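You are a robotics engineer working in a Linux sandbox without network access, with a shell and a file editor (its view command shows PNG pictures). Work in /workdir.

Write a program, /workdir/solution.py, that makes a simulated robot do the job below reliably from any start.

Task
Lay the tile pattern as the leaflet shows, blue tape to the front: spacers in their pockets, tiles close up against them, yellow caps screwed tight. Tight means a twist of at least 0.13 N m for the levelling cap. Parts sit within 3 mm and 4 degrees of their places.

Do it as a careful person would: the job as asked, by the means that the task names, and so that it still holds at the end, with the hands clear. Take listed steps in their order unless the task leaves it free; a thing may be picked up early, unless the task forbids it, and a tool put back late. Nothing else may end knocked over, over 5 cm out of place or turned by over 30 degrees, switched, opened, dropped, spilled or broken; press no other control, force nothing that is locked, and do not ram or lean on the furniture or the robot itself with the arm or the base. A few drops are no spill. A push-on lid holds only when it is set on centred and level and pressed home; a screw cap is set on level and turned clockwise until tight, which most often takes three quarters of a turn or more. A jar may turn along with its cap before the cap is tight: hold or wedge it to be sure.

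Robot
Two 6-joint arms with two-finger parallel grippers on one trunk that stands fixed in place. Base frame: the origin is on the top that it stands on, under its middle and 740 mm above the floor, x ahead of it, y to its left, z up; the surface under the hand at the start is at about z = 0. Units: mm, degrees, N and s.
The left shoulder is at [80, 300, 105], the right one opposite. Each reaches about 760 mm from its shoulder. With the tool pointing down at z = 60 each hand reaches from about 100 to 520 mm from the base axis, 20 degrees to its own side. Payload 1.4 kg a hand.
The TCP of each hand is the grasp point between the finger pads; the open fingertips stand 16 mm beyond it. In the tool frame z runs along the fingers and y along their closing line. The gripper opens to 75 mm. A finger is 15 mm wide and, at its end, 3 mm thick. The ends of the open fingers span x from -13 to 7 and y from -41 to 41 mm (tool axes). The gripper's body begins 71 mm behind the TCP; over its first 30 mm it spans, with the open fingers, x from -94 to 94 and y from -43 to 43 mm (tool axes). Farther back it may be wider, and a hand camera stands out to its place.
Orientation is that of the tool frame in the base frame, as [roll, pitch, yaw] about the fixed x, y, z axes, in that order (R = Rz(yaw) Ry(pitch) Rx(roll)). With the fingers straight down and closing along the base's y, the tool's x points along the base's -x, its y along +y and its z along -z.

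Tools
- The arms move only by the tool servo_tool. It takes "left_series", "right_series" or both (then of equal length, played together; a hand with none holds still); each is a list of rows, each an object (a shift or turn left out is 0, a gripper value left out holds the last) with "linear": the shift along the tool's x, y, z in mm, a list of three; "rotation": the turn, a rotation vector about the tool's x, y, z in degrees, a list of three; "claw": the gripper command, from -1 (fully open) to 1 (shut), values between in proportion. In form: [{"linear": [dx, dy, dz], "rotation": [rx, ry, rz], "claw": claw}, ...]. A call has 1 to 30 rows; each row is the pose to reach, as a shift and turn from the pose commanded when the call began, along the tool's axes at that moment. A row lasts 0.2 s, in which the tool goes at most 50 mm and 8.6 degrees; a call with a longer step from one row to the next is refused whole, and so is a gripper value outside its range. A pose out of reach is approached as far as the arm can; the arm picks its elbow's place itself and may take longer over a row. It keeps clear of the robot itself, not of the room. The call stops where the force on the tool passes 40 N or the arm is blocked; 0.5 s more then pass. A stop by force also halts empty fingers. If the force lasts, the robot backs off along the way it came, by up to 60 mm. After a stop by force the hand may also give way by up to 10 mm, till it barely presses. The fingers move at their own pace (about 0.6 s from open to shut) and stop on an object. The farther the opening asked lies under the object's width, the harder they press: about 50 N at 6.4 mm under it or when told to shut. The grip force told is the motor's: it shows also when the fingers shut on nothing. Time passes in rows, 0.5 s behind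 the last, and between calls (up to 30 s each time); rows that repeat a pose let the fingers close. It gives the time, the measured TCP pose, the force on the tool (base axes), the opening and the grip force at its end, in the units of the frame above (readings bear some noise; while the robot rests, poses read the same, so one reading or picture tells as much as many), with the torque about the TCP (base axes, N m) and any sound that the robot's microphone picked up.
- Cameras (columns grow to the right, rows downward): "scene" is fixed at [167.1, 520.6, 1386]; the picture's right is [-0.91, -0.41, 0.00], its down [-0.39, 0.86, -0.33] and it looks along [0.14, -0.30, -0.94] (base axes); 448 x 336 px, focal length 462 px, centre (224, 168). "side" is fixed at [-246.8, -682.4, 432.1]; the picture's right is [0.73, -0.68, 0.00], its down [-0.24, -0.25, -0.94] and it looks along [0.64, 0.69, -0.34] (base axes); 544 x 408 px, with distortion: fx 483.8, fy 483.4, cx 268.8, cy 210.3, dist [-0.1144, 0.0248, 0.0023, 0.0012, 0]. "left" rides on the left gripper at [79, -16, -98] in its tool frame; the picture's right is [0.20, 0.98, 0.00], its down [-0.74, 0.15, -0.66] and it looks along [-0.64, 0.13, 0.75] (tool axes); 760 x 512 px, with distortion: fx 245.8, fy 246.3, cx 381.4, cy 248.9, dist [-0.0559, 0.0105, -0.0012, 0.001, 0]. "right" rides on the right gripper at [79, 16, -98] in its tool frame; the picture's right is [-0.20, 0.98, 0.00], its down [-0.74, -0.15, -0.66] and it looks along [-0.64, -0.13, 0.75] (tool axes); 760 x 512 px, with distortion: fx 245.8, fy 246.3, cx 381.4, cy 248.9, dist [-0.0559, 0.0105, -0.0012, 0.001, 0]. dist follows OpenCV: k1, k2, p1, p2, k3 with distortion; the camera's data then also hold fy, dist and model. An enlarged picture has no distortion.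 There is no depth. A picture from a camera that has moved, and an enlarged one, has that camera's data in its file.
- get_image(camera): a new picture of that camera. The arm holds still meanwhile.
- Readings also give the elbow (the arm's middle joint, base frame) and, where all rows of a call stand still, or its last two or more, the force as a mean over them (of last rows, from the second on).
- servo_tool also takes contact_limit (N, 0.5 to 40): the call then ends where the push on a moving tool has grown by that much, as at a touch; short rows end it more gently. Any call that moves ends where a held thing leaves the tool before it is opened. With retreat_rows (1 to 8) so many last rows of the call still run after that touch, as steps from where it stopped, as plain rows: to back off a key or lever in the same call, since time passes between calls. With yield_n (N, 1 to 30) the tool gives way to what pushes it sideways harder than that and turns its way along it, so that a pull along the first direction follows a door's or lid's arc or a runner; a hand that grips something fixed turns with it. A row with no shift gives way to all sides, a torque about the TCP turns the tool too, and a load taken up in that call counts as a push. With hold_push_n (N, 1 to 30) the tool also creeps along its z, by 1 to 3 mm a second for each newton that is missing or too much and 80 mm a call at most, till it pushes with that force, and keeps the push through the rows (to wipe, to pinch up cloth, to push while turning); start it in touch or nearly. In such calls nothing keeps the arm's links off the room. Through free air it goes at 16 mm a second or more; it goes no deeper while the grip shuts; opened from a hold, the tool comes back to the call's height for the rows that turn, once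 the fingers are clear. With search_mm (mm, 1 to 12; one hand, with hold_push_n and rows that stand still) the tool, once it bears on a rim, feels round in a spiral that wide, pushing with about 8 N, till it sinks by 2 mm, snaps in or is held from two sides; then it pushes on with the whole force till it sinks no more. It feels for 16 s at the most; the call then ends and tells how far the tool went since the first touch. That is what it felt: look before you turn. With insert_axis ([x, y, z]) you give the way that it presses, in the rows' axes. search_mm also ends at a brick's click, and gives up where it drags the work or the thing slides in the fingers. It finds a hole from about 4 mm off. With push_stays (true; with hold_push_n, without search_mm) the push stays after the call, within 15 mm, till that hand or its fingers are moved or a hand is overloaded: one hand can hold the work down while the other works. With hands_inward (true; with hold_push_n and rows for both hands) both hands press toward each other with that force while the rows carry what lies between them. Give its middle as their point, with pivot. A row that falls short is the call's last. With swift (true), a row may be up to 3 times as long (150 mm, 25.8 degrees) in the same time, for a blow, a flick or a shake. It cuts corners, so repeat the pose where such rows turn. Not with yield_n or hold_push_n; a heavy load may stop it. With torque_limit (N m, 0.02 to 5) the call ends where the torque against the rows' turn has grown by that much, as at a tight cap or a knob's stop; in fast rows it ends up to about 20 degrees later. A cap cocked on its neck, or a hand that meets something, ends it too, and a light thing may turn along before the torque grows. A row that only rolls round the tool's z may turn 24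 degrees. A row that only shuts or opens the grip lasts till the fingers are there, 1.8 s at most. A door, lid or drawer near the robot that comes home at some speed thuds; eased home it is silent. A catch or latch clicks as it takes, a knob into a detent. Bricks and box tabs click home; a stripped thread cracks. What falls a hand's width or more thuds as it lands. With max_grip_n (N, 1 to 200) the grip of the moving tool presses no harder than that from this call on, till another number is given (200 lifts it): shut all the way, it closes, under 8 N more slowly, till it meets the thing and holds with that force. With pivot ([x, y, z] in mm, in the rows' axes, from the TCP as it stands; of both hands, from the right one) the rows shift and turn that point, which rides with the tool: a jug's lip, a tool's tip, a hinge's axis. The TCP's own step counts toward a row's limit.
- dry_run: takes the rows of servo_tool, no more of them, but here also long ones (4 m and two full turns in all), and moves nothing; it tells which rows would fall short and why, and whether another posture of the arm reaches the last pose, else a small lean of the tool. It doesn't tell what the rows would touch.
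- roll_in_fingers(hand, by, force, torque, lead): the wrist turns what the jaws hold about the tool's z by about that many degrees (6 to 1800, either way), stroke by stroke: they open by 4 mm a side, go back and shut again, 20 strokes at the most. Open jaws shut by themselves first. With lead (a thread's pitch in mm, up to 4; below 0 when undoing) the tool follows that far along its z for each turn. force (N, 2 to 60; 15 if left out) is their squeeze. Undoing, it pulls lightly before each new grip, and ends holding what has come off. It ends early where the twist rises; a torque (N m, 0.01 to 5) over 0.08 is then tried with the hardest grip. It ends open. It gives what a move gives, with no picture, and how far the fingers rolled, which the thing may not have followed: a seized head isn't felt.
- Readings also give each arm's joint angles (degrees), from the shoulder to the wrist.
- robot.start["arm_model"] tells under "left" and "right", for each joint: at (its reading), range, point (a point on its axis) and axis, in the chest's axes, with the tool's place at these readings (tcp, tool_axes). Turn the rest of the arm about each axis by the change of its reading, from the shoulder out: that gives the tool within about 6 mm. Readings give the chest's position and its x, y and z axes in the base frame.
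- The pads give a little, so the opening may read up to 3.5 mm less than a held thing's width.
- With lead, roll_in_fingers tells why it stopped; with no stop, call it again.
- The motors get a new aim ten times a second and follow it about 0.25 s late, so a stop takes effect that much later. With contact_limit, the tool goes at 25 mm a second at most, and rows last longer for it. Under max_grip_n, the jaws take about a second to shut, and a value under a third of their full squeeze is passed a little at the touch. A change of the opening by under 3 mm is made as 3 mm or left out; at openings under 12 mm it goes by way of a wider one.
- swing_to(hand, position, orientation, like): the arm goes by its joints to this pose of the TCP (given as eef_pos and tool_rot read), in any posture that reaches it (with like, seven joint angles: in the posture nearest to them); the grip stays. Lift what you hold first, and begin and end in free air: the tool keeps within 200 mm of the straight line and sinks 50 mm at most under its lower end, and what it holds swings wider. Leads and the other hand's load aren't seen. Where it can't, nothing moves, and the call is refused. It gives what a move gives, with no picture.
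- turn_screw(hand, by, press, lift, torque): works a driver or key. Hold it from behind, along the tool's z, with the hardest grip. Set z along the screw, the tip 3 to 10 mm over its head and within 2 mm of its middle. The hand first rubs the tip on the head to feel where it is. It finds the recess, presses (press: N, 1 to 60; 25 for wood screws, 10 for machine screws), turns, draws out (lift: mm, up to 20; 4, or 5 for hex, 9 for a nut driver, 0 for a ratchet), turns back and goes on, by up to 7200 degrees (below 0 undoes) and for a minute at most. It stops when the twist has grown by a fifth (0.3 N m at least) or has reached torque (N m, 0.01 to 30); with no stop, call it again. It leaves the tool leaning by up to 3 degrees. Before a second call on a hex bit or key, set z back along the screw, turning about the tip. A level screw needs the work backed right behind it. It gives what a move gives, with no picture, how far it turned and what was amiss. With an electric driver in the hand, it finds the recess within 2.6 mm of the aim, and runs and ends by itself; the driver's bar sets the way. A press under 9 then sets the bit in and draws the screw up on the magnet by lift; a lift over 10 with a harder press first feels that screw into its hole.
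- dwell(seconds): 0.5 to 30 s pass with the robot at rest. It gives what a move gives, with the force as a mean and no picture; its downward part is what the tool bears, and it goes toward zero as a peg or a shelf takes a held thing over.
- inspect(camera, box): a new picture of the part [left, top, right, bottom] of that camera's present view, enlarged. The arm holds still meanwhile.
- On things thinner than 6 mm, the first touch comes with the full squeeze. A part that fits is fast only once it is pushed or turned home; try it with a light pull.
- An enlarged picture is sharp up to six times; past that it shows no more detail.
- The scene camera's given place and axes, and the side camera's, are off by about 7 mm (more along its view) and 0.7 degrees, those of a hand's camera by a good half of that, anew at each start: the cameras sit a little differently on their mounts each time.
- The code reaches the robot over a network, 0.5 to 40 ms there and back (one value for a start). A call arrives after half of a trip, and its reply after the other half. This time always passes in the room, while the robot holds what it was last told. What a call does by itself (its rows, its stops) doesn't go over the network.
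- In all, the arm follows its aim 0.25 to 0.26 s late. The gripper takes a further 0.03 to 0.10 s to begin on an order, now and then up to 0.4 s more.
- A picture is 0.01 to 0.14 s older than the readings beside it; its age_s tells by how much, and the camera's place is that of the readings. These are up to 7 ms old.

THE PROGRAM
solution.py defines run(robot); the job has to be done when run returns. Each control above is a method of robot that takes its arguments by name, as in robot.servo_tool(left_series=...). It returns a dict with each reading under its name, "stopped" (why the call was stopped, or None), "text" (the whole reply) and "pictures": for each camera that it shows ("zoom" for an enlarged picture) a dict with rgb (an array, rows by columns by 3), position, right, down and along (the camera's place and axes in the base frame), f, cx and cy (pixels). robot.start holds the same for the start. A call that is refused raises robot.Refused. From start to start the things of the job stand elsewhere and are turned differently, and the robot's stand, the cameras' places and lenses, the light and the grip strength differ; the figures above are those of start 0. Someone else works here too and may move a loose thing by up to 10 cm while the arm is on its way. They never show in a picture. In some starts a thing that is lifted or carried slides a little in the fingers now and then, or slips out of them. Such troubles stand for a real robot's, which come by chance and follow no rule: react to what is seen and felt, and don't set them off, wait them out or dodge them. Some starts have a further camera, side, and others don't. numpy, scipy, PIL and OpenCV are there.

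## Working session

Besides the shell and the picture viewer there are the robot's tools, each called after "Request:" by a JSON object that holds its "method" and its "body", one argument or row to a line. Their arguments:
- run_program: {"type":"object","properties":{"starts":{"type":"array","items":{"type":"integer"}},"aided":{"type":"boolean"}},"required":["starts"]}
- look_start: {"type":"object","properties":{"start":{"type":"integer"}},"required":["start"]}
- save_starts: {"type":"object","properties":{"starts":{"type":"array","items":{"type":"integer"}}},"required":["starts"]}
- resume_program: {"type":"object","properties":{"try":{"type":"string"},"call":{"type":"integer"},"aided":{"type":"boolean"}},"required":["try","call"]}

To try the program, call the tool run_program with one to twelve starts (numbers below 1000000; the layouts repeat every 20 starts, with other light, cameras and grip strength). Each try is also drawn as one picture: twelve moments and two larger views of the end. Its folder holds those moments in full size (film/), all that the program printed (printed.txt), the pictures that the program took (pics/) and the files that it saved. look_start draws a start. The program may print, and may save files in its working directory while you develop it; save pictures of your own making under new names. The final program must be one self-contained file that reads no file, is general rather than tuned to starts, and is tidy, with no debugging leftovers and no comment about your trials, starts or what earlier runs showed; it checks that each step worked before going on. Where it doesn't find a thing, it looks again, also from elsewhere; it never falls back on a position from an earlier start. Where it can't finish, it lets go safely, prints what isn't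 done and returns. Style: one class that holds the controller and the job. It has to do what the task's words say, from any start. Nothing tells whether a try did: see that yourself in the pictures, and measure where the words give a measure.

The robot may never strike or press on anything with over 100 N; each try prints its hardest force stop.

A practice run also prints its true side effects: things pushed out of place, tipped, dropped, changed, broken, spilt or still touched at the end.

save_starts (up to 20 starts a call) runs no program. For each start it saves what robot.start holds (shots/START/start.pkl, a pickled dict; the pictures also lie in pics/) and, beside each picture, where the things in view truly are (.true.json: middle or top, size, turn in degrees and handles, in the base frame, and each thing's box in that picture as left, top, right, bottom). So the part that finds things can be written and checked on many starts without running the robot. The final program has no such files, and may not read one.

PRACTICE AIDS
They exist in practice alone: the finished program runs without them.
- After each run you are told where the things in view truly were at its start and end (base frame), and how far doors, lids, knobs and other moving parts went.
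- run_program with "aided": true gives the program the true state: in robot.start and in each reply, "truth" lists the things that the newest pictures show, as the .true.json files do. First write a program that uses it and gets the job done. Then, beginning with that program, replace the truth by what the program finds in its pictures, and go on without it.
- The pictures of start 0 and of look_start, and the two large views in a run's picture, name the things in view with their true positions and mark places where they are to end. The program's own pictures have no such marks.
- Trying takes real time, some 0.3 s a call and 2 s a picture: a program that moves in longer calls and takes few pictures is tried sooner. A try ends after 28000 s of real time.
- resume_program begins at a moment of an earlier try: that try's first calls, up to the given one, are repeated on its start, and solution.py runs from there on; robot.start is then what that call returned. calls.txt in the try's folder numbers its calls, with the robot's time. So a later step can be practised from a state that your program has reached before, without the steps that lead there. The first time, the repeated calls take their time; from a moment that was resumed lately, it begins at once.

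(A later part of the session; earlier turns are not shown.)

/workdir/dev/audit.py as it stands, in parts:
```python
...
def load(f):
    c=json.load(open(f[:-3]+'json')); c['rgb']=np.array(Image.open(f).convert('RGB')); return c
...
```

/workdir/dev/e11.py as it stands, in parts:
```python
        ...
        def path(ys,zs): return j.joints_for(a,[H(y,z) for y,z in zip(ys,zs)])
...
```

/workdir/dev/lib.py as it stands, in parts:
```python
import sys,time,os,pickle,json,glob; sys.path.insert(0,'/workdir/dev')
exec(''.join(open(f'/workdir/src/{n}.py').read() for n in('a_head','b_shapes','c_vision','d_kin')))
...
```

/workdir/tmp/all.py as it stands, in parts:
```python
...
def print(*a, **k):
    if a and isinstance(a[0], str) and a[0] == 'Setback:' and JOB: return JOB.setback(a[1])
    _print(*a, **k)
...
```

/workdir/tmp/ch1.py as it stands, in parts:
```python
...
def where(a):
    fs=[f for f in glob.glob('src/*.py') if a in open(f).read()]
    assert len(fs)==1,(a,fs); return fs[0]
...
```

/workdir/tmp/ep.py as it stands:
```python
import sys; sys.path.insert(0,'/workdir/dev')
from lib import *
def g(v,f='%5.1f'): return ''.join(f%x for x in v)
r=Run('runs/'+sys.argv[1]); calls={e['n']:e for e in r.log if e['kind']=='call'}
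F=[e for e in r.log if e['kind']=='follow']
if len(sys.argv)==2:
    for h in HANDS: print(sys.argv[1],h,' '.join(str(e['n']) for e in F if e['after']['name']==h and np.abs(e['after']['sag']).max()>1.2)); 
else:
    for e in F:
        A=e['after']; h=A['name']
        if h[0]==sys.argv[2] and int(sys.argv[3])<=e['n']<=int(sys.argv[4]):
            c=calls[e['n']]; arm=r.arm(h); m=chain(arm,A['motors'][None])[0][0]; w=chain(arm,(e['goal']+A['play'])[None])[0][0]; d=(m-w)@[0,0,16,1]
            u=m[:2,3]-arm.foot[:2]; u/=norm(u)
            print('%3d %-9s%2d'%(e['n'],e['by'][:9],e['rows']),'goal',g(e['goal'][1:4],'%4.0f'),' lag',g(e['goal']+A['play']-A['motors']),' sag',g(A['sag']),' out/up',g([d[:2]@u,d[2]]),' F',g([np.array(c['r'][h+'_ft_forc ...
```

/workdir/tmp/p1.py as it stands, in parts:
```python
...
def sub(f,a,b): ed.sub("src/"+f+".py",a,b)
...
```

```bash
cd /workdir && export OMP_NUM_THREADS=1 OPENBLAS_NUM_THREADS=1; awk -F'[][ ]' '$2>=93 && $2<=182' runs/043_start802/notes.txt | cut -c1-200; python3 tmp/ep.py 043_start802 r 15 72; python3 tmp/ep.py 032_start522 r 116 150
```

```text
[93 178s]   check q 0.77 0.77 -52.2 27.0 -3.4 -0.2 -0.0 -0.0
[93 178s]   done -0.1 0.0 0.0 -0.0 0.0
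[93 178s] bring spacer 409.2 -291.2 right cost 3 lean 0 to 52.0 -27.0 -4.0 
[97 188s]   aim x1 0.8 0.9 -1.5 -0.1 -0.1 0.1
[98 189s]   took; seen off 1.4 0.4 -1.4 0.2 0.3 -0.3 width 6.2
[101 195s]   sight q 0.77 0.77 inhand 0.1 0.5 0.2 0.3 0.6 0.3 | board -0.1 1.4 -0.1 0.2 -0.2 -0.1 | off -1.0 4.1 13.1 0.5 1.0 0.2 | F 1.0 1.3 0.8
[103 199s]   aim x2 0.1 -1.1 -0.2 -0.0 -0.0 -0.4
[106 203s]   lower (7, -4, 6.4) calls 3 -0.6 0.5 0.6 0.2 0.2 0.2 F 0.7 0.7 5.6
[110 206s]   check q 0.71 0.75 51.4 -27.3 -3.3 -0.1 -0.1 0.2
[110 206s]   done -0.3 -0.1 0.0 0.1 0.0
[110 206s] bring spacer 267.9 -308.4 right cost 4 lean 0 to 52.0 27.0 -4.0 
[115 219s]   aim x3 -1.0 -0.5 1.6 -0.1 -0.3 0.1
[116 220s]   took; seen off 2.2 0.4 -0.5 0.0 0.0 0.2 width 6.2
[120 231s]   sight q 0.76 0.76 inhand -0.1 -0.6 0.3 -0.2 0.3 -0.3 | board -0.1 0.6 -0.3 -0.1 -0.0 -0.1 | off -6.7 5.0 15.2 -0.4 0.8 -0.3 | F 1.5 1.6 0.1
[124 238s]   aim x4 0.7 4.9 -7.5 -1.2 0.3 0.1
[130 244s]   sight q 0.78 0.78 inhand -0.3 1.0 -10.2 1.6 0.4 -0.0 | board -0.4 0.1 0.1 0.2 -0.1 -0.1 | off -5.8 -1.7 4.8 1.1 0.6 -0.1 | F 1.9 1.6 5.2
[138 253s]   sight q 0.75 0.75 inhand -0.1 0.1 0.0 0.1 0.0 -0.0 | board -0.2 -1.8 -0.1 0.3 -0.1 0.3 | off -5.5 0.1 4.2 -0.0 0.0 -0.6 | F -4.7 -3.3 -1.3
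[143 261s]   lower (7, -4, 6.4) calls 19 -0.7 0.1 0.3 -0.2 0.9 -0.2 F 3.5 1.4 5.4
[147 264s]   check q 0.66 0.68 51.6 26.4 -3.1 0.1 -0.1 -90.0
[147 264s]   done -0.2 -0.3 0.0 0.0 0.0
[147 264s] bring spacer 504.9 -308.8 right cost 21 lean 20 to -52.0 -27.0 -4.0 
[152 274s]   aim x3 0.4 0.7 -0.3 -0.1 0.0 -0.0
[153 275s]   took; seen off 3.0 1.2 -1.6 0.1 0.3 0.4 width 6.2
[156 281s]   sight q 0.60 0.60 inhand 0.3 -0.3 0.1 -0.3 -0.3 -0.3 | board -4.3 0.9 4.2 0.4 0.7 0.1 | off -2.1 -7.5 9.2 -1.0 -0.2 -0.4 | F 1.2 1.9 0.4
[160 288s]   aim x4 1.4 1.2 0.9 -0.1 0.1 0.1
[161 290s]   lower (7, -4, 6.4) calls 1 0.0 0.4 -0.1 -0.1 -0.4 -0.1 F 0.4 3.4 3.0
[165 292s]   check q 0.61 0.83 -55.2 -25.1 0.5 -0.0 0.3 179.8
[165 292s] SETBACK the spacer does not sit in its place
[166 294s] bring spacer 361.2 97.4 left cost 3 lean 0 to -52.0 -27.0 -4.0 
[170 308s]   aim x1 -1.0 1.0 -1.4 0.1 0.0 -0.0
[171 309s]   took; seen off -1.0 -2.2 0.7 -0.3 0.1 -0.3 width 6.2
[175 319s]   sight q 0.78 0.78 inhand 0.6 0.3 -0.2 0.2 -0.5 0.2 | board 1.1 1.1 0.6 0.0 -0.1 -0.2 | off -1.2 0.7 12.4 0.2 -0.3 0.7 | F 0.3 -0.3 0.3
[176 322s]   aim x1 0.0 -1.5 -0.1 0.2 0.2 -0.1
[177 323s]   lower (7, -4, 6.4) calls 1 0.5 0.2 -0.1 -0.2 -0.2 0.1 F -0.6 -0.6 4.0
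[181 326s]   check q 0.63 0.79 -51.5 -27.1 -3.5 -0.2 0.0 -0.1
[181 326s]   done 0.3 -0.0 0.0 -0.0 0.0
[181 326s] bring green 491.8 299.8 left cost 1 lean 0 to -104.0 0.0 0.0 
 20 calibrate15 goal   35  52  85  lag  -0.1  1.8 -3.4  1.4  0.4  0.6  sag   0.1  0.0  0.1 -0.0 -0.1 -0.3  out/up  -5.8 -2.3  F  -2.0 -1.4
 22 calibrate12 goal    9  87  86  lag  -0.4 -0.9  1.3 -0.1 -0.1 -1.0  sag   0.1  0.0  0.1 -0.0 -0.1 -0.3  out/up   4.5  1.3  F   0.9 -1.4
 24 calibrate 8 goal   36  60  84  lag   0.0 -0.9  1.9 -1.3 -0.2  0.1  sag  -0.1 -0.3  0.6 -0.1 -0.1 -0.7  out/up   1.2  2.3  F  -5.0 -2.1
 27 calibrate16 goal   32  64  86  lag   0.1 -0.5  0.9  0.1 -0.1 -0.1  sag  -0.0 -0.7  1.4 -0.6 -0.2 -0.6  out/up   4.1  1.1  F   1.3  0.4
 29 calibrate11 goal   31  72  63  lag   0.1  0.0  0.3  0.2 -0.3  0.2  sag  -0.0 -0.9  1.7 -0.6 -0.2 -0.7  out/up   2.3  1.6  F   4.0  1.1
 31 calibrate11 goal   34  58  67  lag   0.2 -1.2  1.9 -1.2 -0.3  0.1  sag   0.0 -0.9  1.8 -0.5 -0.4 -0.6  out/up   2.0 -0.1  F   0.9  1.3
 33 calibrate11 goal   29  71  86  lag   0.1 -0.0  0.4 -0.2  0.3  0.1  sag   0.1 -1.3  2.0 -1.0 -0.5 -0.5  out/up   0.9  1.4  F   0.2 -0.1
 35 calibrate10 goal   31  64  85  lag  -0.1 -0.5  0.9  0.1  0.1 -0.2  sag   0.2 -1.3  2.0 -1.0 -0.4 -0.5  out/up   4.3  0.6  F  -3.0 -2.7
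 37 survey   17 goal   33  56  81  lag  -0.3  1.1 -0.8  0.2 -0.1 -0.5  sag   0.1 -1.5  2.0 -1.0 -0.3 -0.6  out/up  -2.2  4.0  F  -0.8 -0.9
 39 survey    8 goal   33  57  80  lag   0.0  0.8 -0.6  0.3 -0.2 -0.1  sag   0.0 -1.1  1.7 -0.9 -0.4 -0.8  out/up  -1.2  2.9  F  -0.7 -0.9
 41 survey    7 goal   16  81  79  lag  -0.1  1.7 -1.8  0.6  0.0 -0.0  sag   0.0 -0.8  1.5 -0.8 -0.4 -0.8  out/up  -5.3  1.7  F   3.9  1.9
 43 survey    6 goal    1  97  82  lag  -0.4  1.0 -0.5  0.2  0.3 -0.5  sag  -0.0 -0.1  0.8 -0.6 -0.4 -0.8  out/up  -1.7  1.4  F  -0.9 -0.2
 45 survey    8 goal    2  96  82  lag  -0.6 -0.9  0.6 -0.2  0.7  0.1  sag  -0.2  0.3  0.5 -0.5 -0.3 -1.0  out/up   1.9 -1.0  F  -2.4 -1.7
 47 survey    6 goal   16  80  79  lag  -0.3 -0.3  0.2  0.0 -0.4 -0.5  sag  -0.4 -0.1  0.8 -0.6 -0.0 -1.0  out/up   1.2 -0.7  F  -1.4  0.8
 49 park      9 goal    6  95  85  lag   0.0  1.5 -1.3  0.4  0.1 -0.5  sag  -0.5 -0.2  0.9 -0.5 -0.2 -1.2  out/up  -4.5  0.7  F   0.4  0.2
 63 take      9 goal   11 100  74  lag   0.0 -0.5  0.4  0.1  0.1  0.2  sag  -0.5  0.4  0.4 -0.4 -0.2 -1.4  out/up   2.3 -1.1  F  -1.8 -1.2
 65 aim       8 goal   14 107  65  lag  -0.1 -0.1  0.1  0.1  0.0  0.1  sag  -0.5  0.2  0.5 -0.4 -0.1 -1.3  out/up   0.6 -0.3  F  -0.3  0.8
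 67 set_down 30 goal   24  86  74  lag   0.4 -0.8  0.9 -0.0  0.2  0.2  sag  -0.5  0.2  0.5 -0.4 -0.1 -1.3  out/up   3.6 -1.0  F   0.2  1.0
 70 aim       5 goal   25  86  74  lag   0.3 -0.9  0.9 -0.4 -0.2  0.4  sag  -0.3 -0.1  0.9 -0.4 -0.1 -1.2  out/up   1.4 -1.5  F   1.0  0.5
 71 aim       5 goal   25  86  74  lag   0.1 -0.3  0.2 -0.0  0.0  0.3  sag  -0.2 -0.6  1.3 -0.6 -0.1 -1.0  out/up   0.7 -0.6  F   0.2  1.0
 72 lower     5 goal   25  88  71  lag   0.4 -0.6  1.0 -0.5 -0.0  0.5  sag  -0.2 -0.6  1.3 -0.6 -0.1 -1.0  out/up   2.2  0.7  F  -0.4  2.4
116 take     15 goal    9 102  55  lag  -0.0  0.1 -0.0  0.0 -0.2 -0.0  sag   0.0 -0.0  0.2 -0.2 -0.0  0.0  out/up   0.1  0.2  F   0.1  0.5
118 aim       8 goal   11 110  46  lag   0.1 -0.0 -0.1 -0.0  0.0  0.2  sag  -0.0  0.0  0.2 -0.2 -0.1  0.0  out/up  -0.8 -0.7  F  -2.1 -0.5
120 set_down 23 goal   57  31  76  lag  -0.1  1.1  1.3  1.0 -0.0 -0.3  sag  -0.0  0.0  0.2 -0.2 -0.1  0.0  out/up   9.3 16.5  F  -1.3  0.1
123 aim       8 goal   58  33  75  lag  -0.2  1.5 -1.3  0.5  0.2  0.2  sag  -0.0  0.4  0.7  0.2 -0.1 -0.1  out/up  -1.1  6.6  F   2.6  2.8
124 aim       5 goal   58  33  75  lag  -0.0  0.9  0.6  0.1  0.4  0.1  sag  -0.1  1.2  0.1  0.4 -0.0 -0.0  out/up   3.1 10.2  F   3.8  6.2
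125 aim       5 goal   58  33  75  lag   0.0  1.8 -1.6  1.5  0.3 -0.1  sag  -0.1  1.6  0.4  0.5  0.2  0.0  out/up   2.6  8.1  F  -5.5  3.7
126 aim       5 goal   58  33  75  lag   0.0  0.1  1.3 -0.9  0.2  0.0  sag  -0.1  2.0 -0.5  1.2  0.3 -0.1  out/up   0.3  6.2  F  -0.7  4.5
127 lower     5 goal   57  38  72  lag  -0.0  1.4  0.9 -1.5  0.2  0.0  sag  -0.1  2.0  0.2  0.7  0.4 -0.0  out/up  -1.8 16.0  F   1.7  8.9
128 lower     2 goal   52  44  68  lag  -0.1  0.2  0.9 -0.9 -0.0 -0.0  sag  -0.1  2.0  0.2  0.7  0.4 -0.0  out/up  -0.4  5.4  F   4.7  8.2
129 lower     5 goal   57  37  72  lag  -0.0  1.3  1.3 -1.6  0.1  0.1  sag  -0.1  2.0  0.2  0.7  0.4 -0.0  out/up  -0.8 16.7  F   3.5  9.9
130 lower     2 goal   53  43  69  lag  -0.1 -0.1  1.4 -1.4 -0.1  0.0  sag  -0.1  2.0  0.2  0.7  0.4 -0.0  out/up  -1.0  5.3  F   0.1  5.8
133 lower     6 goal   55  39  70  lag  -0.1  0.9  0.4 -1.4 -0.1 -0.2  sag  -0.1  2.0  0.2  0.7  0.4 -0.0  out/up  -3.9  8.8  F  -0.8  6.5
134 lower     2 goal   53  40  71  lag   0.1 -0.3  0.0 -0.1  0.1 -0.0  sag  -0.1  2.0  0.2  0.7  0.4 -0.0  out/up  -0.5 -2.4  F   0.6  3.1
135 lower     6 goal   56  37  71  lag  -0.1  0.0  2.1 -2.5  0.0  0.1  sag  -0.1  2.0  0.2  0.7  0.4 -0.0  out/up  -3.9  9.0  F   0.6  5.9
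136 lower     2 goal   54  38  72  lag   0.2 -0.6  0.8 -0.6  0.1  0.0  sag  -0.1  2.0  0.2  0.7  0.4 -0.0  out/up  -0.5 -1.9  F   4.3  5.4
137 lower     6 goal   57  36  72  lag   0.0  0.8  0.2 -0.3  0.1 -0.3  sag  -0.1  2.0  0.2  0.7  0.4 -0.0  out/up   0.0  7.6  F  -0.9  5.6
138 lower     2 goal   57  33  74  lag   0.1 -0.3 -0.4 -0.1 -0.3 -0.1  sag  -0.1  2.0  0.2  0.7  0.4 -0.0  out/up  -2.0 -4.2  F   4.1  4.3
141 lower     5 goal   57  35  72  lag  -0.1 -0.1  0.8 -1.0  0.3 -0.2  sag  -0.1  2.0  0.2  0.7  0.4 -0.0  out/up  -1.8  2.4  F  -7.4  2.5
143 lift      5 goal   56  28  81  lag   0.0 -2.1  0.3 -0.8 -0.6  0.2  sag  -0.1  2.0  0.2  0.7  0.4 -0.0  out/up  -4.2-17.1  F  -5.0 -2.3
146 park     19 goal    6  94  86  lag  -0.0 -1.6 -0.3 -0.8 -0.5 -0.2  sag  -0.1  2.0  0.2  0.7  0.4 -0.0  out/up  -3.7 -5.5  F  -0.4 -0.5
```

```bash
cd /workdir && export OMP_NUM_THREADS=1 OPENBLAS_NUM_THREADS=1; python3 - <<'P'
import sys; sys.path.insert(0,'/workdir/dev')
from lib import *
import re,collections
texts=collections.Counter(); where={}
for f in sorted(glob.glob('runs/0*/log.pkl')):
    try: D=pickle.load(open(f,'rb')); L=D['log']
    except Exception as e: continue
    for e in L:
        if isinstance(e,dict) and e.get('kind')=='call':
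            for l in e['r']['text'].split('\n'):
                if not re.match(r'(t:|left_|right_|chest|left joints|right joints)',l):
                    k=re.sub(r'[-\d.]+','#',l)[:260]; texts[k]+=1; where.setdefault(k,[]).append((f[5:-8],e['n']))
for t,n in texts.most_common(20): print(n,t,where[t][:4])
P
```

```text
62 stopped in row # (left hand): the torque grew by the amount asked; the commanded pose is now the measured one [('019_start100', 544), ('019_start100', 627), ('019_start100', 705), ('019_start103', 586)]
43 stopped in row # (right hand): the torque grew by the amount asked; the commanded pose is now the measured one [('018_start5', 109), ('019_start100', 470), ('019_start101', 413), ('019_start101', 486)]
37 stops so far: #, the hardest at # N [('008_start15', 31), ('008_start15', 33), ('008_start15', 36), ('008_start15', 38)]
15 the right tool went since the first touch: [#, #, #] [('015_start0', 108), ('015_start0', 115), ('015_start0', 122), ('015_start0', 129)]
13 right hand out of reach, approached as far as the arm can: row # (row #: joint # at its end (# is at the shoulder); short by # mm and # degrees) [('008_start11', 74), ('008_start11', 76), ('008_start11', 78), ('008_start11', 80)]
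12 stopped in row # (left hand): the held thing left the tool; the commanded pose is now the measured one [('020_start216', 568), ('029_start8', 271), ('029_start8', 323), ('029_start8', 538)]
10 stopped in row # (right hand): the held thing left the tool; the commanded pose is now the measured one [('019_start100', 335), ('019_start100', 368), ('022_start313', 95), ('029_start17', 375)]
8 right hand out of reach, approached as far as the arm can: row # (row #: the arm would meet the robot's body; short by # mm and # degrees) [('008_start11', 57), ('008_start11', 58), ('008_start11', 62), ('008_start11', 64)]
3 fingers rolled: # [('016_start11', 52), ('016_start11', 54), ('016_start11', 56)]
3 strokes: # [('016_start11', 52), ('016_start11', 54), ('016_start11', 56)]
1 stopped in row # (right hand): the force on the tool passed its limit at # N (the readings are from after the stop); the commanded pose is now the measured one [('008_start15', 31)]
1 right hand out of reach, approached as far as the arm can: row # (row #: the arm can't take that pose from this posture; short by # mm and # degrees) [('015_start11', 139)]
```

```bash
cd /workdir && export OMP_NUM_THREADS=1 OPENBLAS_NUM_THREADS=1; e(){ echo "== $*"; python3 tmp/ep.py $* | cut -c1-165; }; e 019_start100 r 560 582; e 019_start103 r 745 775; e 020_start216 r 620 634; e 032_start515 r 642 658; e 039_start716 l 330 378; e 039_start739 r 100 131
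```

```text
== 019_start100 r 560 582
565 take     19 goal   41  59  84  lag   0.2  0.4 -0.3  0.3 -0.1 -0.0  sag   0.1  0.3  0.1 -0.3 -0.0 -0.3  out/up   0.5  1.4  F  -2.1 -0.4
567 aim       8 goal   42  66  77  lag   0.1 -0.0 -0.6  0.6 -0.2 -0.1  sag   0.2  0.4 -0.1 -0.2 -0.1 -0.3  out/up  -0.2 -2.8  F   0.4  0.4
568 aim       5 goal   42  66  77  lag   0.0  0.0 -0.7  0.4 -0.1 -0.1  sag   0.2  0.4 -0.3  0.1 -0.2 -0.3  out/up  -1.4 -2.6  F   0.9  0.7
569 aim       5 goal   42  66  77  lag   0.1 -0.2  0.6 -0.4  0.1  0.1  sag   0.2  0.4 -0.7  0.3 -0.2 -0.4  out/up   1.3  1.5  F  -0.2  0.3
571 set_down 27 goal   48  40  78  lag   0.1 -2.2  3.1 -1.6 -0.3 -0.0  sag   0.2  0.4 -0.7  0.3 -0.2 -0.4  out/up   2.4 -4.6  F   3.7  0.5
574 aim       5 goal   46  45  74  lag   0.1  1.0 -1.0  0.5  0.0  0.4  sag   0.2  0.4 -0.7  0.3 -0.2 -0.4  out/up  -1.2  3.0  F   6.2  1.0
575 aim       5 goal   46  45  74  lag   0.0  0.3  0.1 -0.1  0.1  0.1  sag   0.3  0.9 -1.2  0.6 -0.2 -0.2  out/up  -0.0  2.4  F   0.2 -1.2
576 aim       5 goal   46  45  74  lag   0.1 -0.2  0.8 -0.4  0.2  0.2  sag   0.3  1.0 -1.2  0.6 -0.1 -0.1  out/up   0.7  1.4  F   6.1  1.8
577 aim       5 goal   46  45  74  lag  -0.0 -0.2  0.3 -0.2  0.1 -0.1  sag   0.3  0.9 -0.8  0.4  0.0 -0.0  out/up  -0.0 -0.8  F   6.8  1.5
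578 lower     5 goal   46  49  71  lag   0.0 -0.2  0.5 -0.3  0.0 -0.1  sag   0.3  0.9 -0.8  0.4  0.0 -0.0  out/up   0.4  0.4  F   6.0  1.9
579 lower     5 goal   45  53  68  lag  -0.0  0.5  0.1 -0.3  0.1 -0.2  sag   0.3  0.9 -0.8  0.4  0.0 -0.0  out/up  -0.7  3.9  F   2.6  2.4
581 lift      4 goal   47  41  78  lag   0.0  0.5 -1.5  0.8  0.0 -0.1  sag   0.3  0.9 -0.8  0.4  0.0 -0.0  out/up  -1.1 -2.3  F  -3.5 -0.9
== 019_start103 r 745 775
749 take     19 goal  -19 131  73  lag   0.3 -0.3  0.5 -0.2  0.1  0.9  sag   0.1  0.3 -0.9  0.7 -0.1  0.4  out/up   2.1  1.2  F   0.3  0.0
751 aim       8 goal  -17 138  65  lag   0.5 -0.1  0.2  0.2  0.1  0.6  sag   0.2  0.2 -0.7  0.6 -0.1  0.7  out/up   2.3  0.4  F   1.5  1.4
752 aim       5 goal  -17 138  65  lag   0.6 -0.0 -0.0  0.0  0.0  0.5  sag   0.4  0.1 -0.6  0.7 -0.0  1.0  out/up   0.3 -0.2  F  -2.5 -0.8
754 set_down 28 goal   47  45  75  lag  -0.8  1.6 -3.0  1.4 -0.5 -1.0  sag   0.4  0.1 -0.6  0.7 -0.0  1.0  out/up  -3.2 -0.3  F   5.2  1.6
757 aim       5 goal   45  48  72  lag   0.0 -0.7  1.4 -1.0 -0.0  0.2  sag   0.4  0.1 -0.6  0.7 -0.0  1.0  out/up   0.4  0.4  F   1.3  0.1
758 lower     5 goal   44  52  69  lag  -0.1 -0.6  1.2 -0.8  0.0  0.2  sag   0.4  0.1 -0.6  0.7 -0.0  1.0  out/up   0.3  0.5  F  -2.0 -0.8
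759 lower     5 goal   44  56  65  lag   0.0 -0.5  1.7 -1.5  0.1  0.2  sag   0.4  0.1 -0.6  0.7 -0.0  1.0  out/up  -0.2  3.4  F   1.6  3.1
761 lift      4 goal   46  44  75  lag   0.1  0.4 -0.4  0.5  0.2  0.2  sag   0.4  0.1 -0.6  0.7 -0.0  1.0  out/up   0.9  1.4  F   0.3  0.1
764 park     18 goal    5  95  83  lag  -0.7 -2.4  3.0 -0.7  0.1 -0.4  sag   0.4  0.1 -0.6  0.7 -0.0  1.0  out/up  10.5  1.4  F  -0.5 -0.6
== 020_start216 r 620 634
622 take      9 goal   -2 117  52  lag   0.1  0.3 -0.3  0.3 -0.1 -0.2  sag   0.1 -0.1  0.1 -0.1 -0.3 -0.4  out/up   0.2  0.1  F  -0.1 -0.6
624 aim       8 goal    0 123  43  lag   0.2 -0.1  0.2 -0.2 -0.2 -0.0  sag   0.1 -0.0  0.0 -0.0 -0.3 -0.5  out/up   0.2  0.2  F  -0.1  0.9
626 set_down 23 goal   50  37  77  lag   0.5 -2.6  3.4 -1.4  0.0  0.6  sag   0.1 -0.0  0.0 -0.0 -0.3 -0.5  out/up   3.9 -6.0  F   3.9  1.1
629 aim       5 goal   50  40  75  lag  -0.1  1.2 -1.4  0.8 -0.2 -0.2  sag   0.1 -0.0  0.0 -0.0 -0.3 -0.5  out/up  -0.7  3.2  F   2.5  0.9
630 aim       5 goal   50  39  75  lag   0.1 -0.2  0.5 -0.5  0.1  0.2  sag   0.1  0.6 -0.7  0.4 -0.4 -0.6  out/up  -0.6  0.1  F   1.7  0.1
631 lower     5 goal   49  44  72  lag   0.1  0.1  0.1 -0.2  0.1  0.2  sag   0.1  0.6 -0.7  0.4 -0.4 -0.6  out/up  -0.3  1.6  F   2.8  1.0
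632 lower     5 goal   48  49  68  lag  -0.0  0.4  0.3 -0.5  0.0 -0.2  sag   0.1  0.6 -0.7  0.4 -0.4 -0.6  out/up  -0.7  4.5  F   2.0  1.8
634 lift      4 goal   51  34  79  lag  -0.1  1.6 -2.8  1.2  0.2 -0.0  sag   0.1  0.6 -0.7  0.4 -0.4 -0.6  out/up  -3.2  0.6  F  -7.1 -2.3
== 032_start515 r 642 658
645 take     15 goal  -16 129  66  lag   0.1  0.3 -0.2  0.5 -0.4  0.3  sag  -0.1 -0.0 -0.3  0.3  0.0  0.1  out/up   1.1 -0.1  F  -0.1  0.1
647 aim       8 goal  -13 135  57  lag   0.1 -0.2 -0.0  0.3 -0.0  0.6  sag  -0.1  0.1 -0.4  0.5 -0.2  0.2  out/up   0.6 -0.7  F  -2.1  0.2
649 set_down 22 goal   49  40  79  lag  -0.2  1.5 -3.0  1.3 -0.1  0.0  sag  -0.1  0.1 -0.4  0.5 -0.2  0.2  out/up  -4.1 -1.5  F   4.8  1.9
652 aim       5 goal   49  42  77  lag  -0.1 -0.3  1.2 -0.4 -0.1  0.2  sag  -0.1  0.1 -0.4  0.5 -0.2  0.2  out/up   2.0  2.9  F   1.3 -0.4
653 aim       5 goal   49  42  77  lag  -0.1 -0.4  0.7 -0.4 -0.1  0.1  sag  -0.2 -0.1  0.2  0.3 -0.2  0.3  out/up   0.2 -0.6  F   6.2  1.7
654 lower     5 goal   48  46  74  lag  -0.0 -0.3  0.6 -0.3  0.0  0.1  sag  -0.2 -0.1  0.2  0.3 -0.2  0.3  out/up   0.4 -0.1  F   6.2  1.6
655 lower     5 goal   47  51  70  lag  -0.0  0.4 -0.1 -0.1  0.2 -0.2  sag  -0.2 -0.1  0.2  0.3 -0.2  0.3  out/up  -0.4  3.1  F   1.8  1.5
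657 lift      4 goal   50  37  81  lag  -0.1 -0.1  0.1 -0.1  0.1 -0.1  sag  -0.2 -0.1  0.2  0.3 -0.2  0.3  out/up  -0.3 -0.5  F  -3.2 -1.8
== 039_start716 l 330 378
331 take     22 goal  -11 126  54  lag  -0.0  0.3 -0.4  0.2 -0.2 -0.3  sag   0.1 -0.3  0.1 -0.1  0.2  0.0  out/up  -0.8 -0.6  F   0.7  0.8
333 aim       7 goal   -9 132  46  lag  -0.1  0.1  0.1 -0.1 -0.0  0.1  sag   0.1 -0.2 -0.1 -0.0  0.1 -0.1  out/up   0.3  0.7  F  -0.2  0.6
336 set_down 23 goal   54  33  78  lag  -0.2 -2.7  2.7 -2.5 -0.0  0.1  sag   0.1 -0.2 -0.1 -0.0  0.1 -0.1  out/up  -4.0-11.3  F   0.6 -1.0
339 set_down  5 goal   51  43  69  lag   0.2  1.4 -1.2  1.2 -0.0 -0.2  sag   0.1 -0.2 -0.1 -0.0  0.1 -0.1  out/up   2.1  6.7  F  -0.6 -0.9
342 aim       6 goal   50  46  67  lag   0.2  1.6 -1.5  1.6  0.2  0.1  sag   0.1 -0.2 -0.1 -0.0  0.1 -0.1  out/up   2.7  7.2  F   1.4 -0.8
343 aim       5 goal   50  46  67  lag   0.1  0.9 -0.5  0.8  0.0  0.1  sag   0.2  0.6 -0.8  0.8  0.2 -0.1  out/up   2.4  5.7  F   2.2 -0.1
344 aim       5 goal   50  46  67  lag   0.0  0.2  0.9 -0.4 -0.1 -0.0  sag   0.2  1.1 -1.1  1.2  0.2 -0.0  out/up   1.9  5.9  F   0.4 -0.4
345 aim       5 goal   50  46  67  lag   0.1  0.5 -0.8  0.8  0.0 -0.1  sag   0.3  1.2 -0.7  1.0  0.1 -0.0  out/up   0.8  0.7  F   3.1  0.4
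346 lower     6 goal   50  51  63  lag   0.1  0.7 -0.4  0.2  0.1 -0.1  sag   0.3  1.2 -0.7  1.0  0.1 -0.0  out/up   0.0  4.0  F   0.7  2.0
348 lift      3 goal   51  42  71  lag   0.1  0.2  0.0  0.5  0.2  0.2  sag   0.3  1.2 -0.7  1.0  0.1 -0.0  out/up   2.8  2.4  F  -3.0 -0.6
351 park     19 goal    5  94  79  lag   0.9 -0.1 -1.3  1.1  2.1  0.6  sag   0.3  1.2 -0.7  1.0  0.1 -0.0  out/up  -0.4 -5.5  F   1.1  0.8
369 take     16 goal  -14 130  61  lag   0.1 -0.7 -0.2  1.1  0.3  0.2  sag   0.6  1.2 -1.2  1.4  1.0  0.2  out/up   3.2 -3.2  F   0.8 -0.2
371 aim       7 goal  -12 136  54  lag  -0.2 -0.4 -0.0  0.7  0.4 -0.1  sag   0.7  0.9 -1.2  1.8  1.1  0.3  out/up   2.1 -1.5  F  -0.8  0.6
372 aim       5 goal  -12 136  54  lag  -0.1 -0.5  0.2  0.4  0.2 -0.0  sag   0.6  0.7 -1.2  2.0  1.3  0.2  out/up   2.0 -0.9  F  -0.4  0.5
373 aim       5 goal  -12 136  54  lag  -0.1  0.2 -0.3  0.6  0.2  0.0  sag   0.6  0.4 -1.2  2.0  1.4  0.2  out/up   1.4 -0.6  F   0.4  0.7
375 set_down 19 goal   44  53  81  lag  -0.3  0.9  0.1 -0.3 -0.5 -0.5  sag   0.6  0.4 -1.2  2.0  1.4  0.2  out/up  -0.7  7.2  F   6.5  0.3
378 set_down  4 goal   42  62  73  lag  -0.0  0.9 -0.5  0.4 -0.7 -0.3  sag   0.4  0.8 -1.1  1.9  1.2  0.0  out/up   0.4  4.6  F   6.0  0.7
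== 039_start739 r 100 131
101 park     11 goal    5  94  83  lag  -0.3  0.6 -0.7  0.5 -0.1 -0.6  sag   0.0 -0.2  0.2 -0.1 -0.0  0.2  out/up  -0.8 -0.6  F   1.0  0.1
105 survey   14 goal   42  43  81  lag  -0.1 -1.7  3.4 -2.0  0.2  0.1  sag  -0.1  0.1 -0.1  0.1 -0.1 -0.1  out/up   1.9  1.5  F  -1.9 -1.3
107 survey   11 goal   31  62  74  lag   0.8  0.9 -2.2  1.3 -0.4  0.5  sag  -0.1  0.1 -0.1  0.1 -0.1 -0.1  out/up  -2.4 -3.3  F  -1.3 -0.4
109 park      9 goal    5  94  83  lag   0.6  0.3 -0.4  0.6  0.1  0.1  sag   0.2  0.5 -1.0  0.6 -0.2  0.1  out/up   1.0 -0.8  F  -0.1  0.6
115 take     17 goal    7 105  70  lag  -0.2  0.1 -0.2  0.0 -0.0 -0.1  sag   0.4  0.6 -1.1  0.8 -0.2  0.2  out/up  -0.6 -0.4  F  -0.1  0.2
117 aim       8 goal    9 112  61  lag   0.0 -0.1 -0.1  0.0  0.3  0.1  sag   0.4  0.6 -1.2  0.8 -0.2  0.2  out/up  -0.7 -0.9  F  -2.6 -0.5
120 set_down 40 goal   41  61  79  lag  -0.5 -0.1 -0.6  0.3  0.1 -0.0  sag   0.4  0.6 -1.2  0.8 -0.2  0.2  out/up  -1.5 -3.5  F   3.8  0.6
123 aim       5 goal   42  61  79  lag  -0.1 -0.2  0.0  0.1 -0.1 -0.1  sag   0.2  0.5 -1.4  1.0 -0.2  0.1  out/up   0.2 -1.1  F   1.6  0.5
124 lower     5 goal   42  63  76  lag  -0.1  0.1  0.8 -0.9 -0.2 -0.0  sag   0.2  0.5 -1.4  1.0 -0.2  0.1  out/up  -0.1  4.2  F   2.6  3.1
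126 lift      4 goal   43  53  86  lag  -0.1  0.3 -1.2  0.8  0.1  0.1  sag   0.2  0.5 -1.4  1.0 -0.2  0.1  out/up  -1.0 -3.1  F  -2.3 -0.5
129 take     16 goal  -21 129  73  lag   0.4 -0.4  0.3  0.1  0.2 -0.0  sag   0.2  0.5 -1.4  1.0 -0.2  0.1  out/up   1.8  0.2  F   0.7  0.8
131 aim       8 goal  -19 137  63  lag  -0.2 -0.1  0.4 -0.3  0.0 -0.2  sag   0.3  0.4 -1.3  1.0 -0.1  0.1  out/up   0.5  1.4  F  -0.6  0.7
```

```bash
cd /workdir && wc -l src/*.py && diff -rq src tmp/src_042; cat src/e_motion.py
```

```text
  133 src/a_head.py
  151 src/b_shapes.py
  366 src/c_vision.py
  157 src/d_kin.py
  143 src/e_motion.py
  255 src/f_look.py
  154 src/g_plan.py
  376 src/h_work.py
    4 src/z_run.py
 1739 total

class TileSetter:
    """Drives the two arms and does the job. A step that fails its check raises RuntimeError and is tried again."""

    def __init__(self, robot):
        self.robot = robot
        self.reply = robot.start
        self.arms = {hand: make_arm(robot.start, hand) for hand in HANDS}
        self.active = None
        self.level = 2 * BOARD_THICKNESS
        self.board = None
        self.parts = []
        self.hints = []
        self.letdowns = []
        self.stock_known = False
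        self.failed_routes = []
        self.steps = leaflet_steps()

    # Moving

    def hand(self, arm):
        """Where the hand truly is."""
        return true_chain(arm, (arm.motors - arm.play)[None])[0][0]

    def opening(self, arm):
        return self.reply[arm.name + "_gripper_width"]

    def take_reading(self, arm, reply):
        self.reply = reply
        arm.motors = motor_angles(arm, reply)

    def resume(self, arm):
        """After a stop, the servo holds the pose that it has reached."""
        arm.command, arm.goal = tool_reading(self.reply, arm.name), arm.motors - arm.play

    def send(self, arm, commands, opening=None, **options):
        """Has the servo follow these commanded poses."""
        poses, last, pace = [], arm.command, 3 if options.get("swift") else 1
        for command in commands:
            step = untwist(inv(last) @ command)
            poses += list(between(last, command, int(max(norm(step[:3]) / 46, norm(step[3:]) / 8) / pace) + 1))
            last = command
        for first in range(0, len(poses), 30):
            batch = np.array(poses[first:first + 30])
            rows = [{"linear": step[:3].tolist(), "rotation": step[3:].tolist()} for step in untwist(inv(arm.command) @ batch)]
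            if opening is not None:
                rows[0]["claw"] = float(np.clip(1 - 2 * opening / FULL_OPENING, -1, 1))
            self.take_reading(arm, self.robot.servo_tool(**{arm.name + "_series": rows}, **options))
            arm.command = batch[-1]
            short = "out of reach" in self.reply["text"] and norm(untwist(inv(arm.command) @ tool_reading(self.reply, arm.name))) > 6
            if self.reply["stopped"] or short:
                self.resume(arm)
                raise RuntimeError(self.reply["stopped"] or "the arm fell short")

    def follow(self, arm, path, **options):
        """Takes the joints through these angles, commanding ahead of them by their sag, friction and backlash."""
        commands = []
        for angles in path:
            moves = np.abs(angles - arm.goal) > 0.03
            arm.drive = np.where(moves, np.sign(angles - arm.goal), arm.drive)
            arm.goal = np.where(moves, angles, arm.goal)
            commands.append(arm.goal + arm.sag + arm.drive * (FRICTION + BACKLASH))
        arm.play = arm.drive * BACKLASH
        self.send(arm, chain(arm, np.clip(commands, arm.limits[:, 0] + 0.1, arm.limits[:, 1] - 0.1))[0], **options)

    def trim(self, arm, gain=1.0):
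        """Learns from where the joints came to rest in free air."""
        lag = arm.goal + arm.play - arm.motors
        if np.abs(lag).max() < 2.5:
            arm.sag = np.clip(arm.sag + gain * lag, -2, 2)
        else:
            arm.command = chain(arm, (arm.motors + arm.sag + arm.drive * FRICTION)[None])[0][0]
            arm.goal = arm.motors - arm.play

    def joints_for(self, arm, poses, near=None, slack=1):
        angles, room = solve_leaning(arm, np.array(poses), near)
        if room.min() < -slack:
            raise RuntimeError("a pose is out of reach")
        return np.clip(angles, arm.limits[:, 0] + 0.4, arm.limits[:, 1] - 0.4)

    def move(self, arm, *targets, step=10, **options):
        """Straight moves from pose to pose."""
        poses = [true_chain(arm, arm.goal[None])[0][0]]
        for target in targets:
            change = untwist(inv(poses[-1]) @ target)
            poses += list(between(poses[-1], target, int(max(norm(change[:3]) / step, norm(change[3:]) / 6)) + 1))
        self.follow(arm, self.joints_for(arm, poses[1:], arm.goal, 4), **options)

    def miss(self, arm, target):
        """The fingertips' shift and turn from where they would be at the target."""
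        return untwist(frame(z=-FINGERTIP) @ inv(target) @ self.hand(arm) @ frame(z=FINGERTIP))

    def aim(self, arm, target, within, **options):
        """Comes down on the target till the fingertips are that near; the joints take the same way each time."""
        if strain(arm, target[None])[0] == np.inf and solve(arm, target[None], arm.goal)[1][0] < 0.3:
            raise RuntimeError("a pose is out of reach")
        height = max(self.hand(arm)[2, 3] - target[2, 3], 6)
        for _ in range(4):
            path = self.joints_for(arm, [frame(z=z) @ target for z in np.r_[np.arange(height, 7, -12), 6, 6, 6, 3, 0]], arm.goal, 12)
            path[:-3] += SWERVE
            self.follow(arm, path, **options)
            miss = self.miss(arm, target)
            if norm(miss[:3]) < within and norm(miss[3:]) < 0.7 * within:
                return
            if norm(miss[:3]) > 12:
                raise RuntimeError("the hand is held up")
            self.trim(arm, 0.5)
            height = 6

    def travel(self, arm, target, **options):
        """Up, across above everything, and down to the target."""
        if self.active not in (None, arm):
            self.park(self.active)
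        self.active = arm
        here = self.hand(arm)
        hanging = max(FINGERTIP, norm(arm.held.in_hand[:3, 3])) + 8 if arm.held else FINGERTIP
        level = self.level + HEIGHT["spacer"] + 14 + hanging
        tops = np.array([frame(z=max(level - pose[2, 3], 0)) @ pose for pose in (here, target)])
        rise = self.joints_for(arm, between(here, tops[0], int((tops[0, 2, 3] - here[2, 3]) / 14) + 1), arm.motors, 20)
        fall = self.joints_for(arm, [tops[1], *between(tops[1], target, int((tops[1, 2, 3] - target[2, 3]) / 14) + 1)], None, 12)
        change = fall[0] - rise[-1]
        count = int(max(norm(tops[1, :3, 3] - tops[0, :3, 3]) / 34, np.abs(change).max() / 7)) + 2
        share = np.linspace(0, 1, count + 1)[1:-1]
        share -= 0.07 * np.sin(2 * np.pi * share)
        swing = rise[-1] + share[:, None] * change
        poses = true_chain(arm, swing)[0]
        outward = poses[:, :2, 3] - arm.foot[:2]
        radii = norm(outward, axis=1)
        bulge = (1 - np.cos(np.radians(change[0] / 2))) * 4 * share * (1 - share) * radii
        poses[:, :2, 3] += np.maximum(-bulge, 10 - clearance(arm, swing))[:, None] * outward / radii[:, None]
        poses[:, 2, 3] = tops[0, 2, 3] + share * (tops[1, 2, 3] - tops[0, 2, 3])
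        across, room = solve_leaning(arm, poses, swing)
        self.follow(arm, np.r_[rise, np.where(room[:, None] > -1, across, swing), fall], **options)
        self.trim(arm, 0.4)

    def park(self, arm):
        """Takes the arm out of the other one's way."""
        self.active = arm
        self.travel(arm, frame(*arm.foot[:2], 150, 25 * SIDE[arm.name]) @ frame(x=250) @ DOWN)
        self.active = None

    def set_fingers(self, arm, opening, **options):
        self.send(arm, [arm.command], opening, **options)
```

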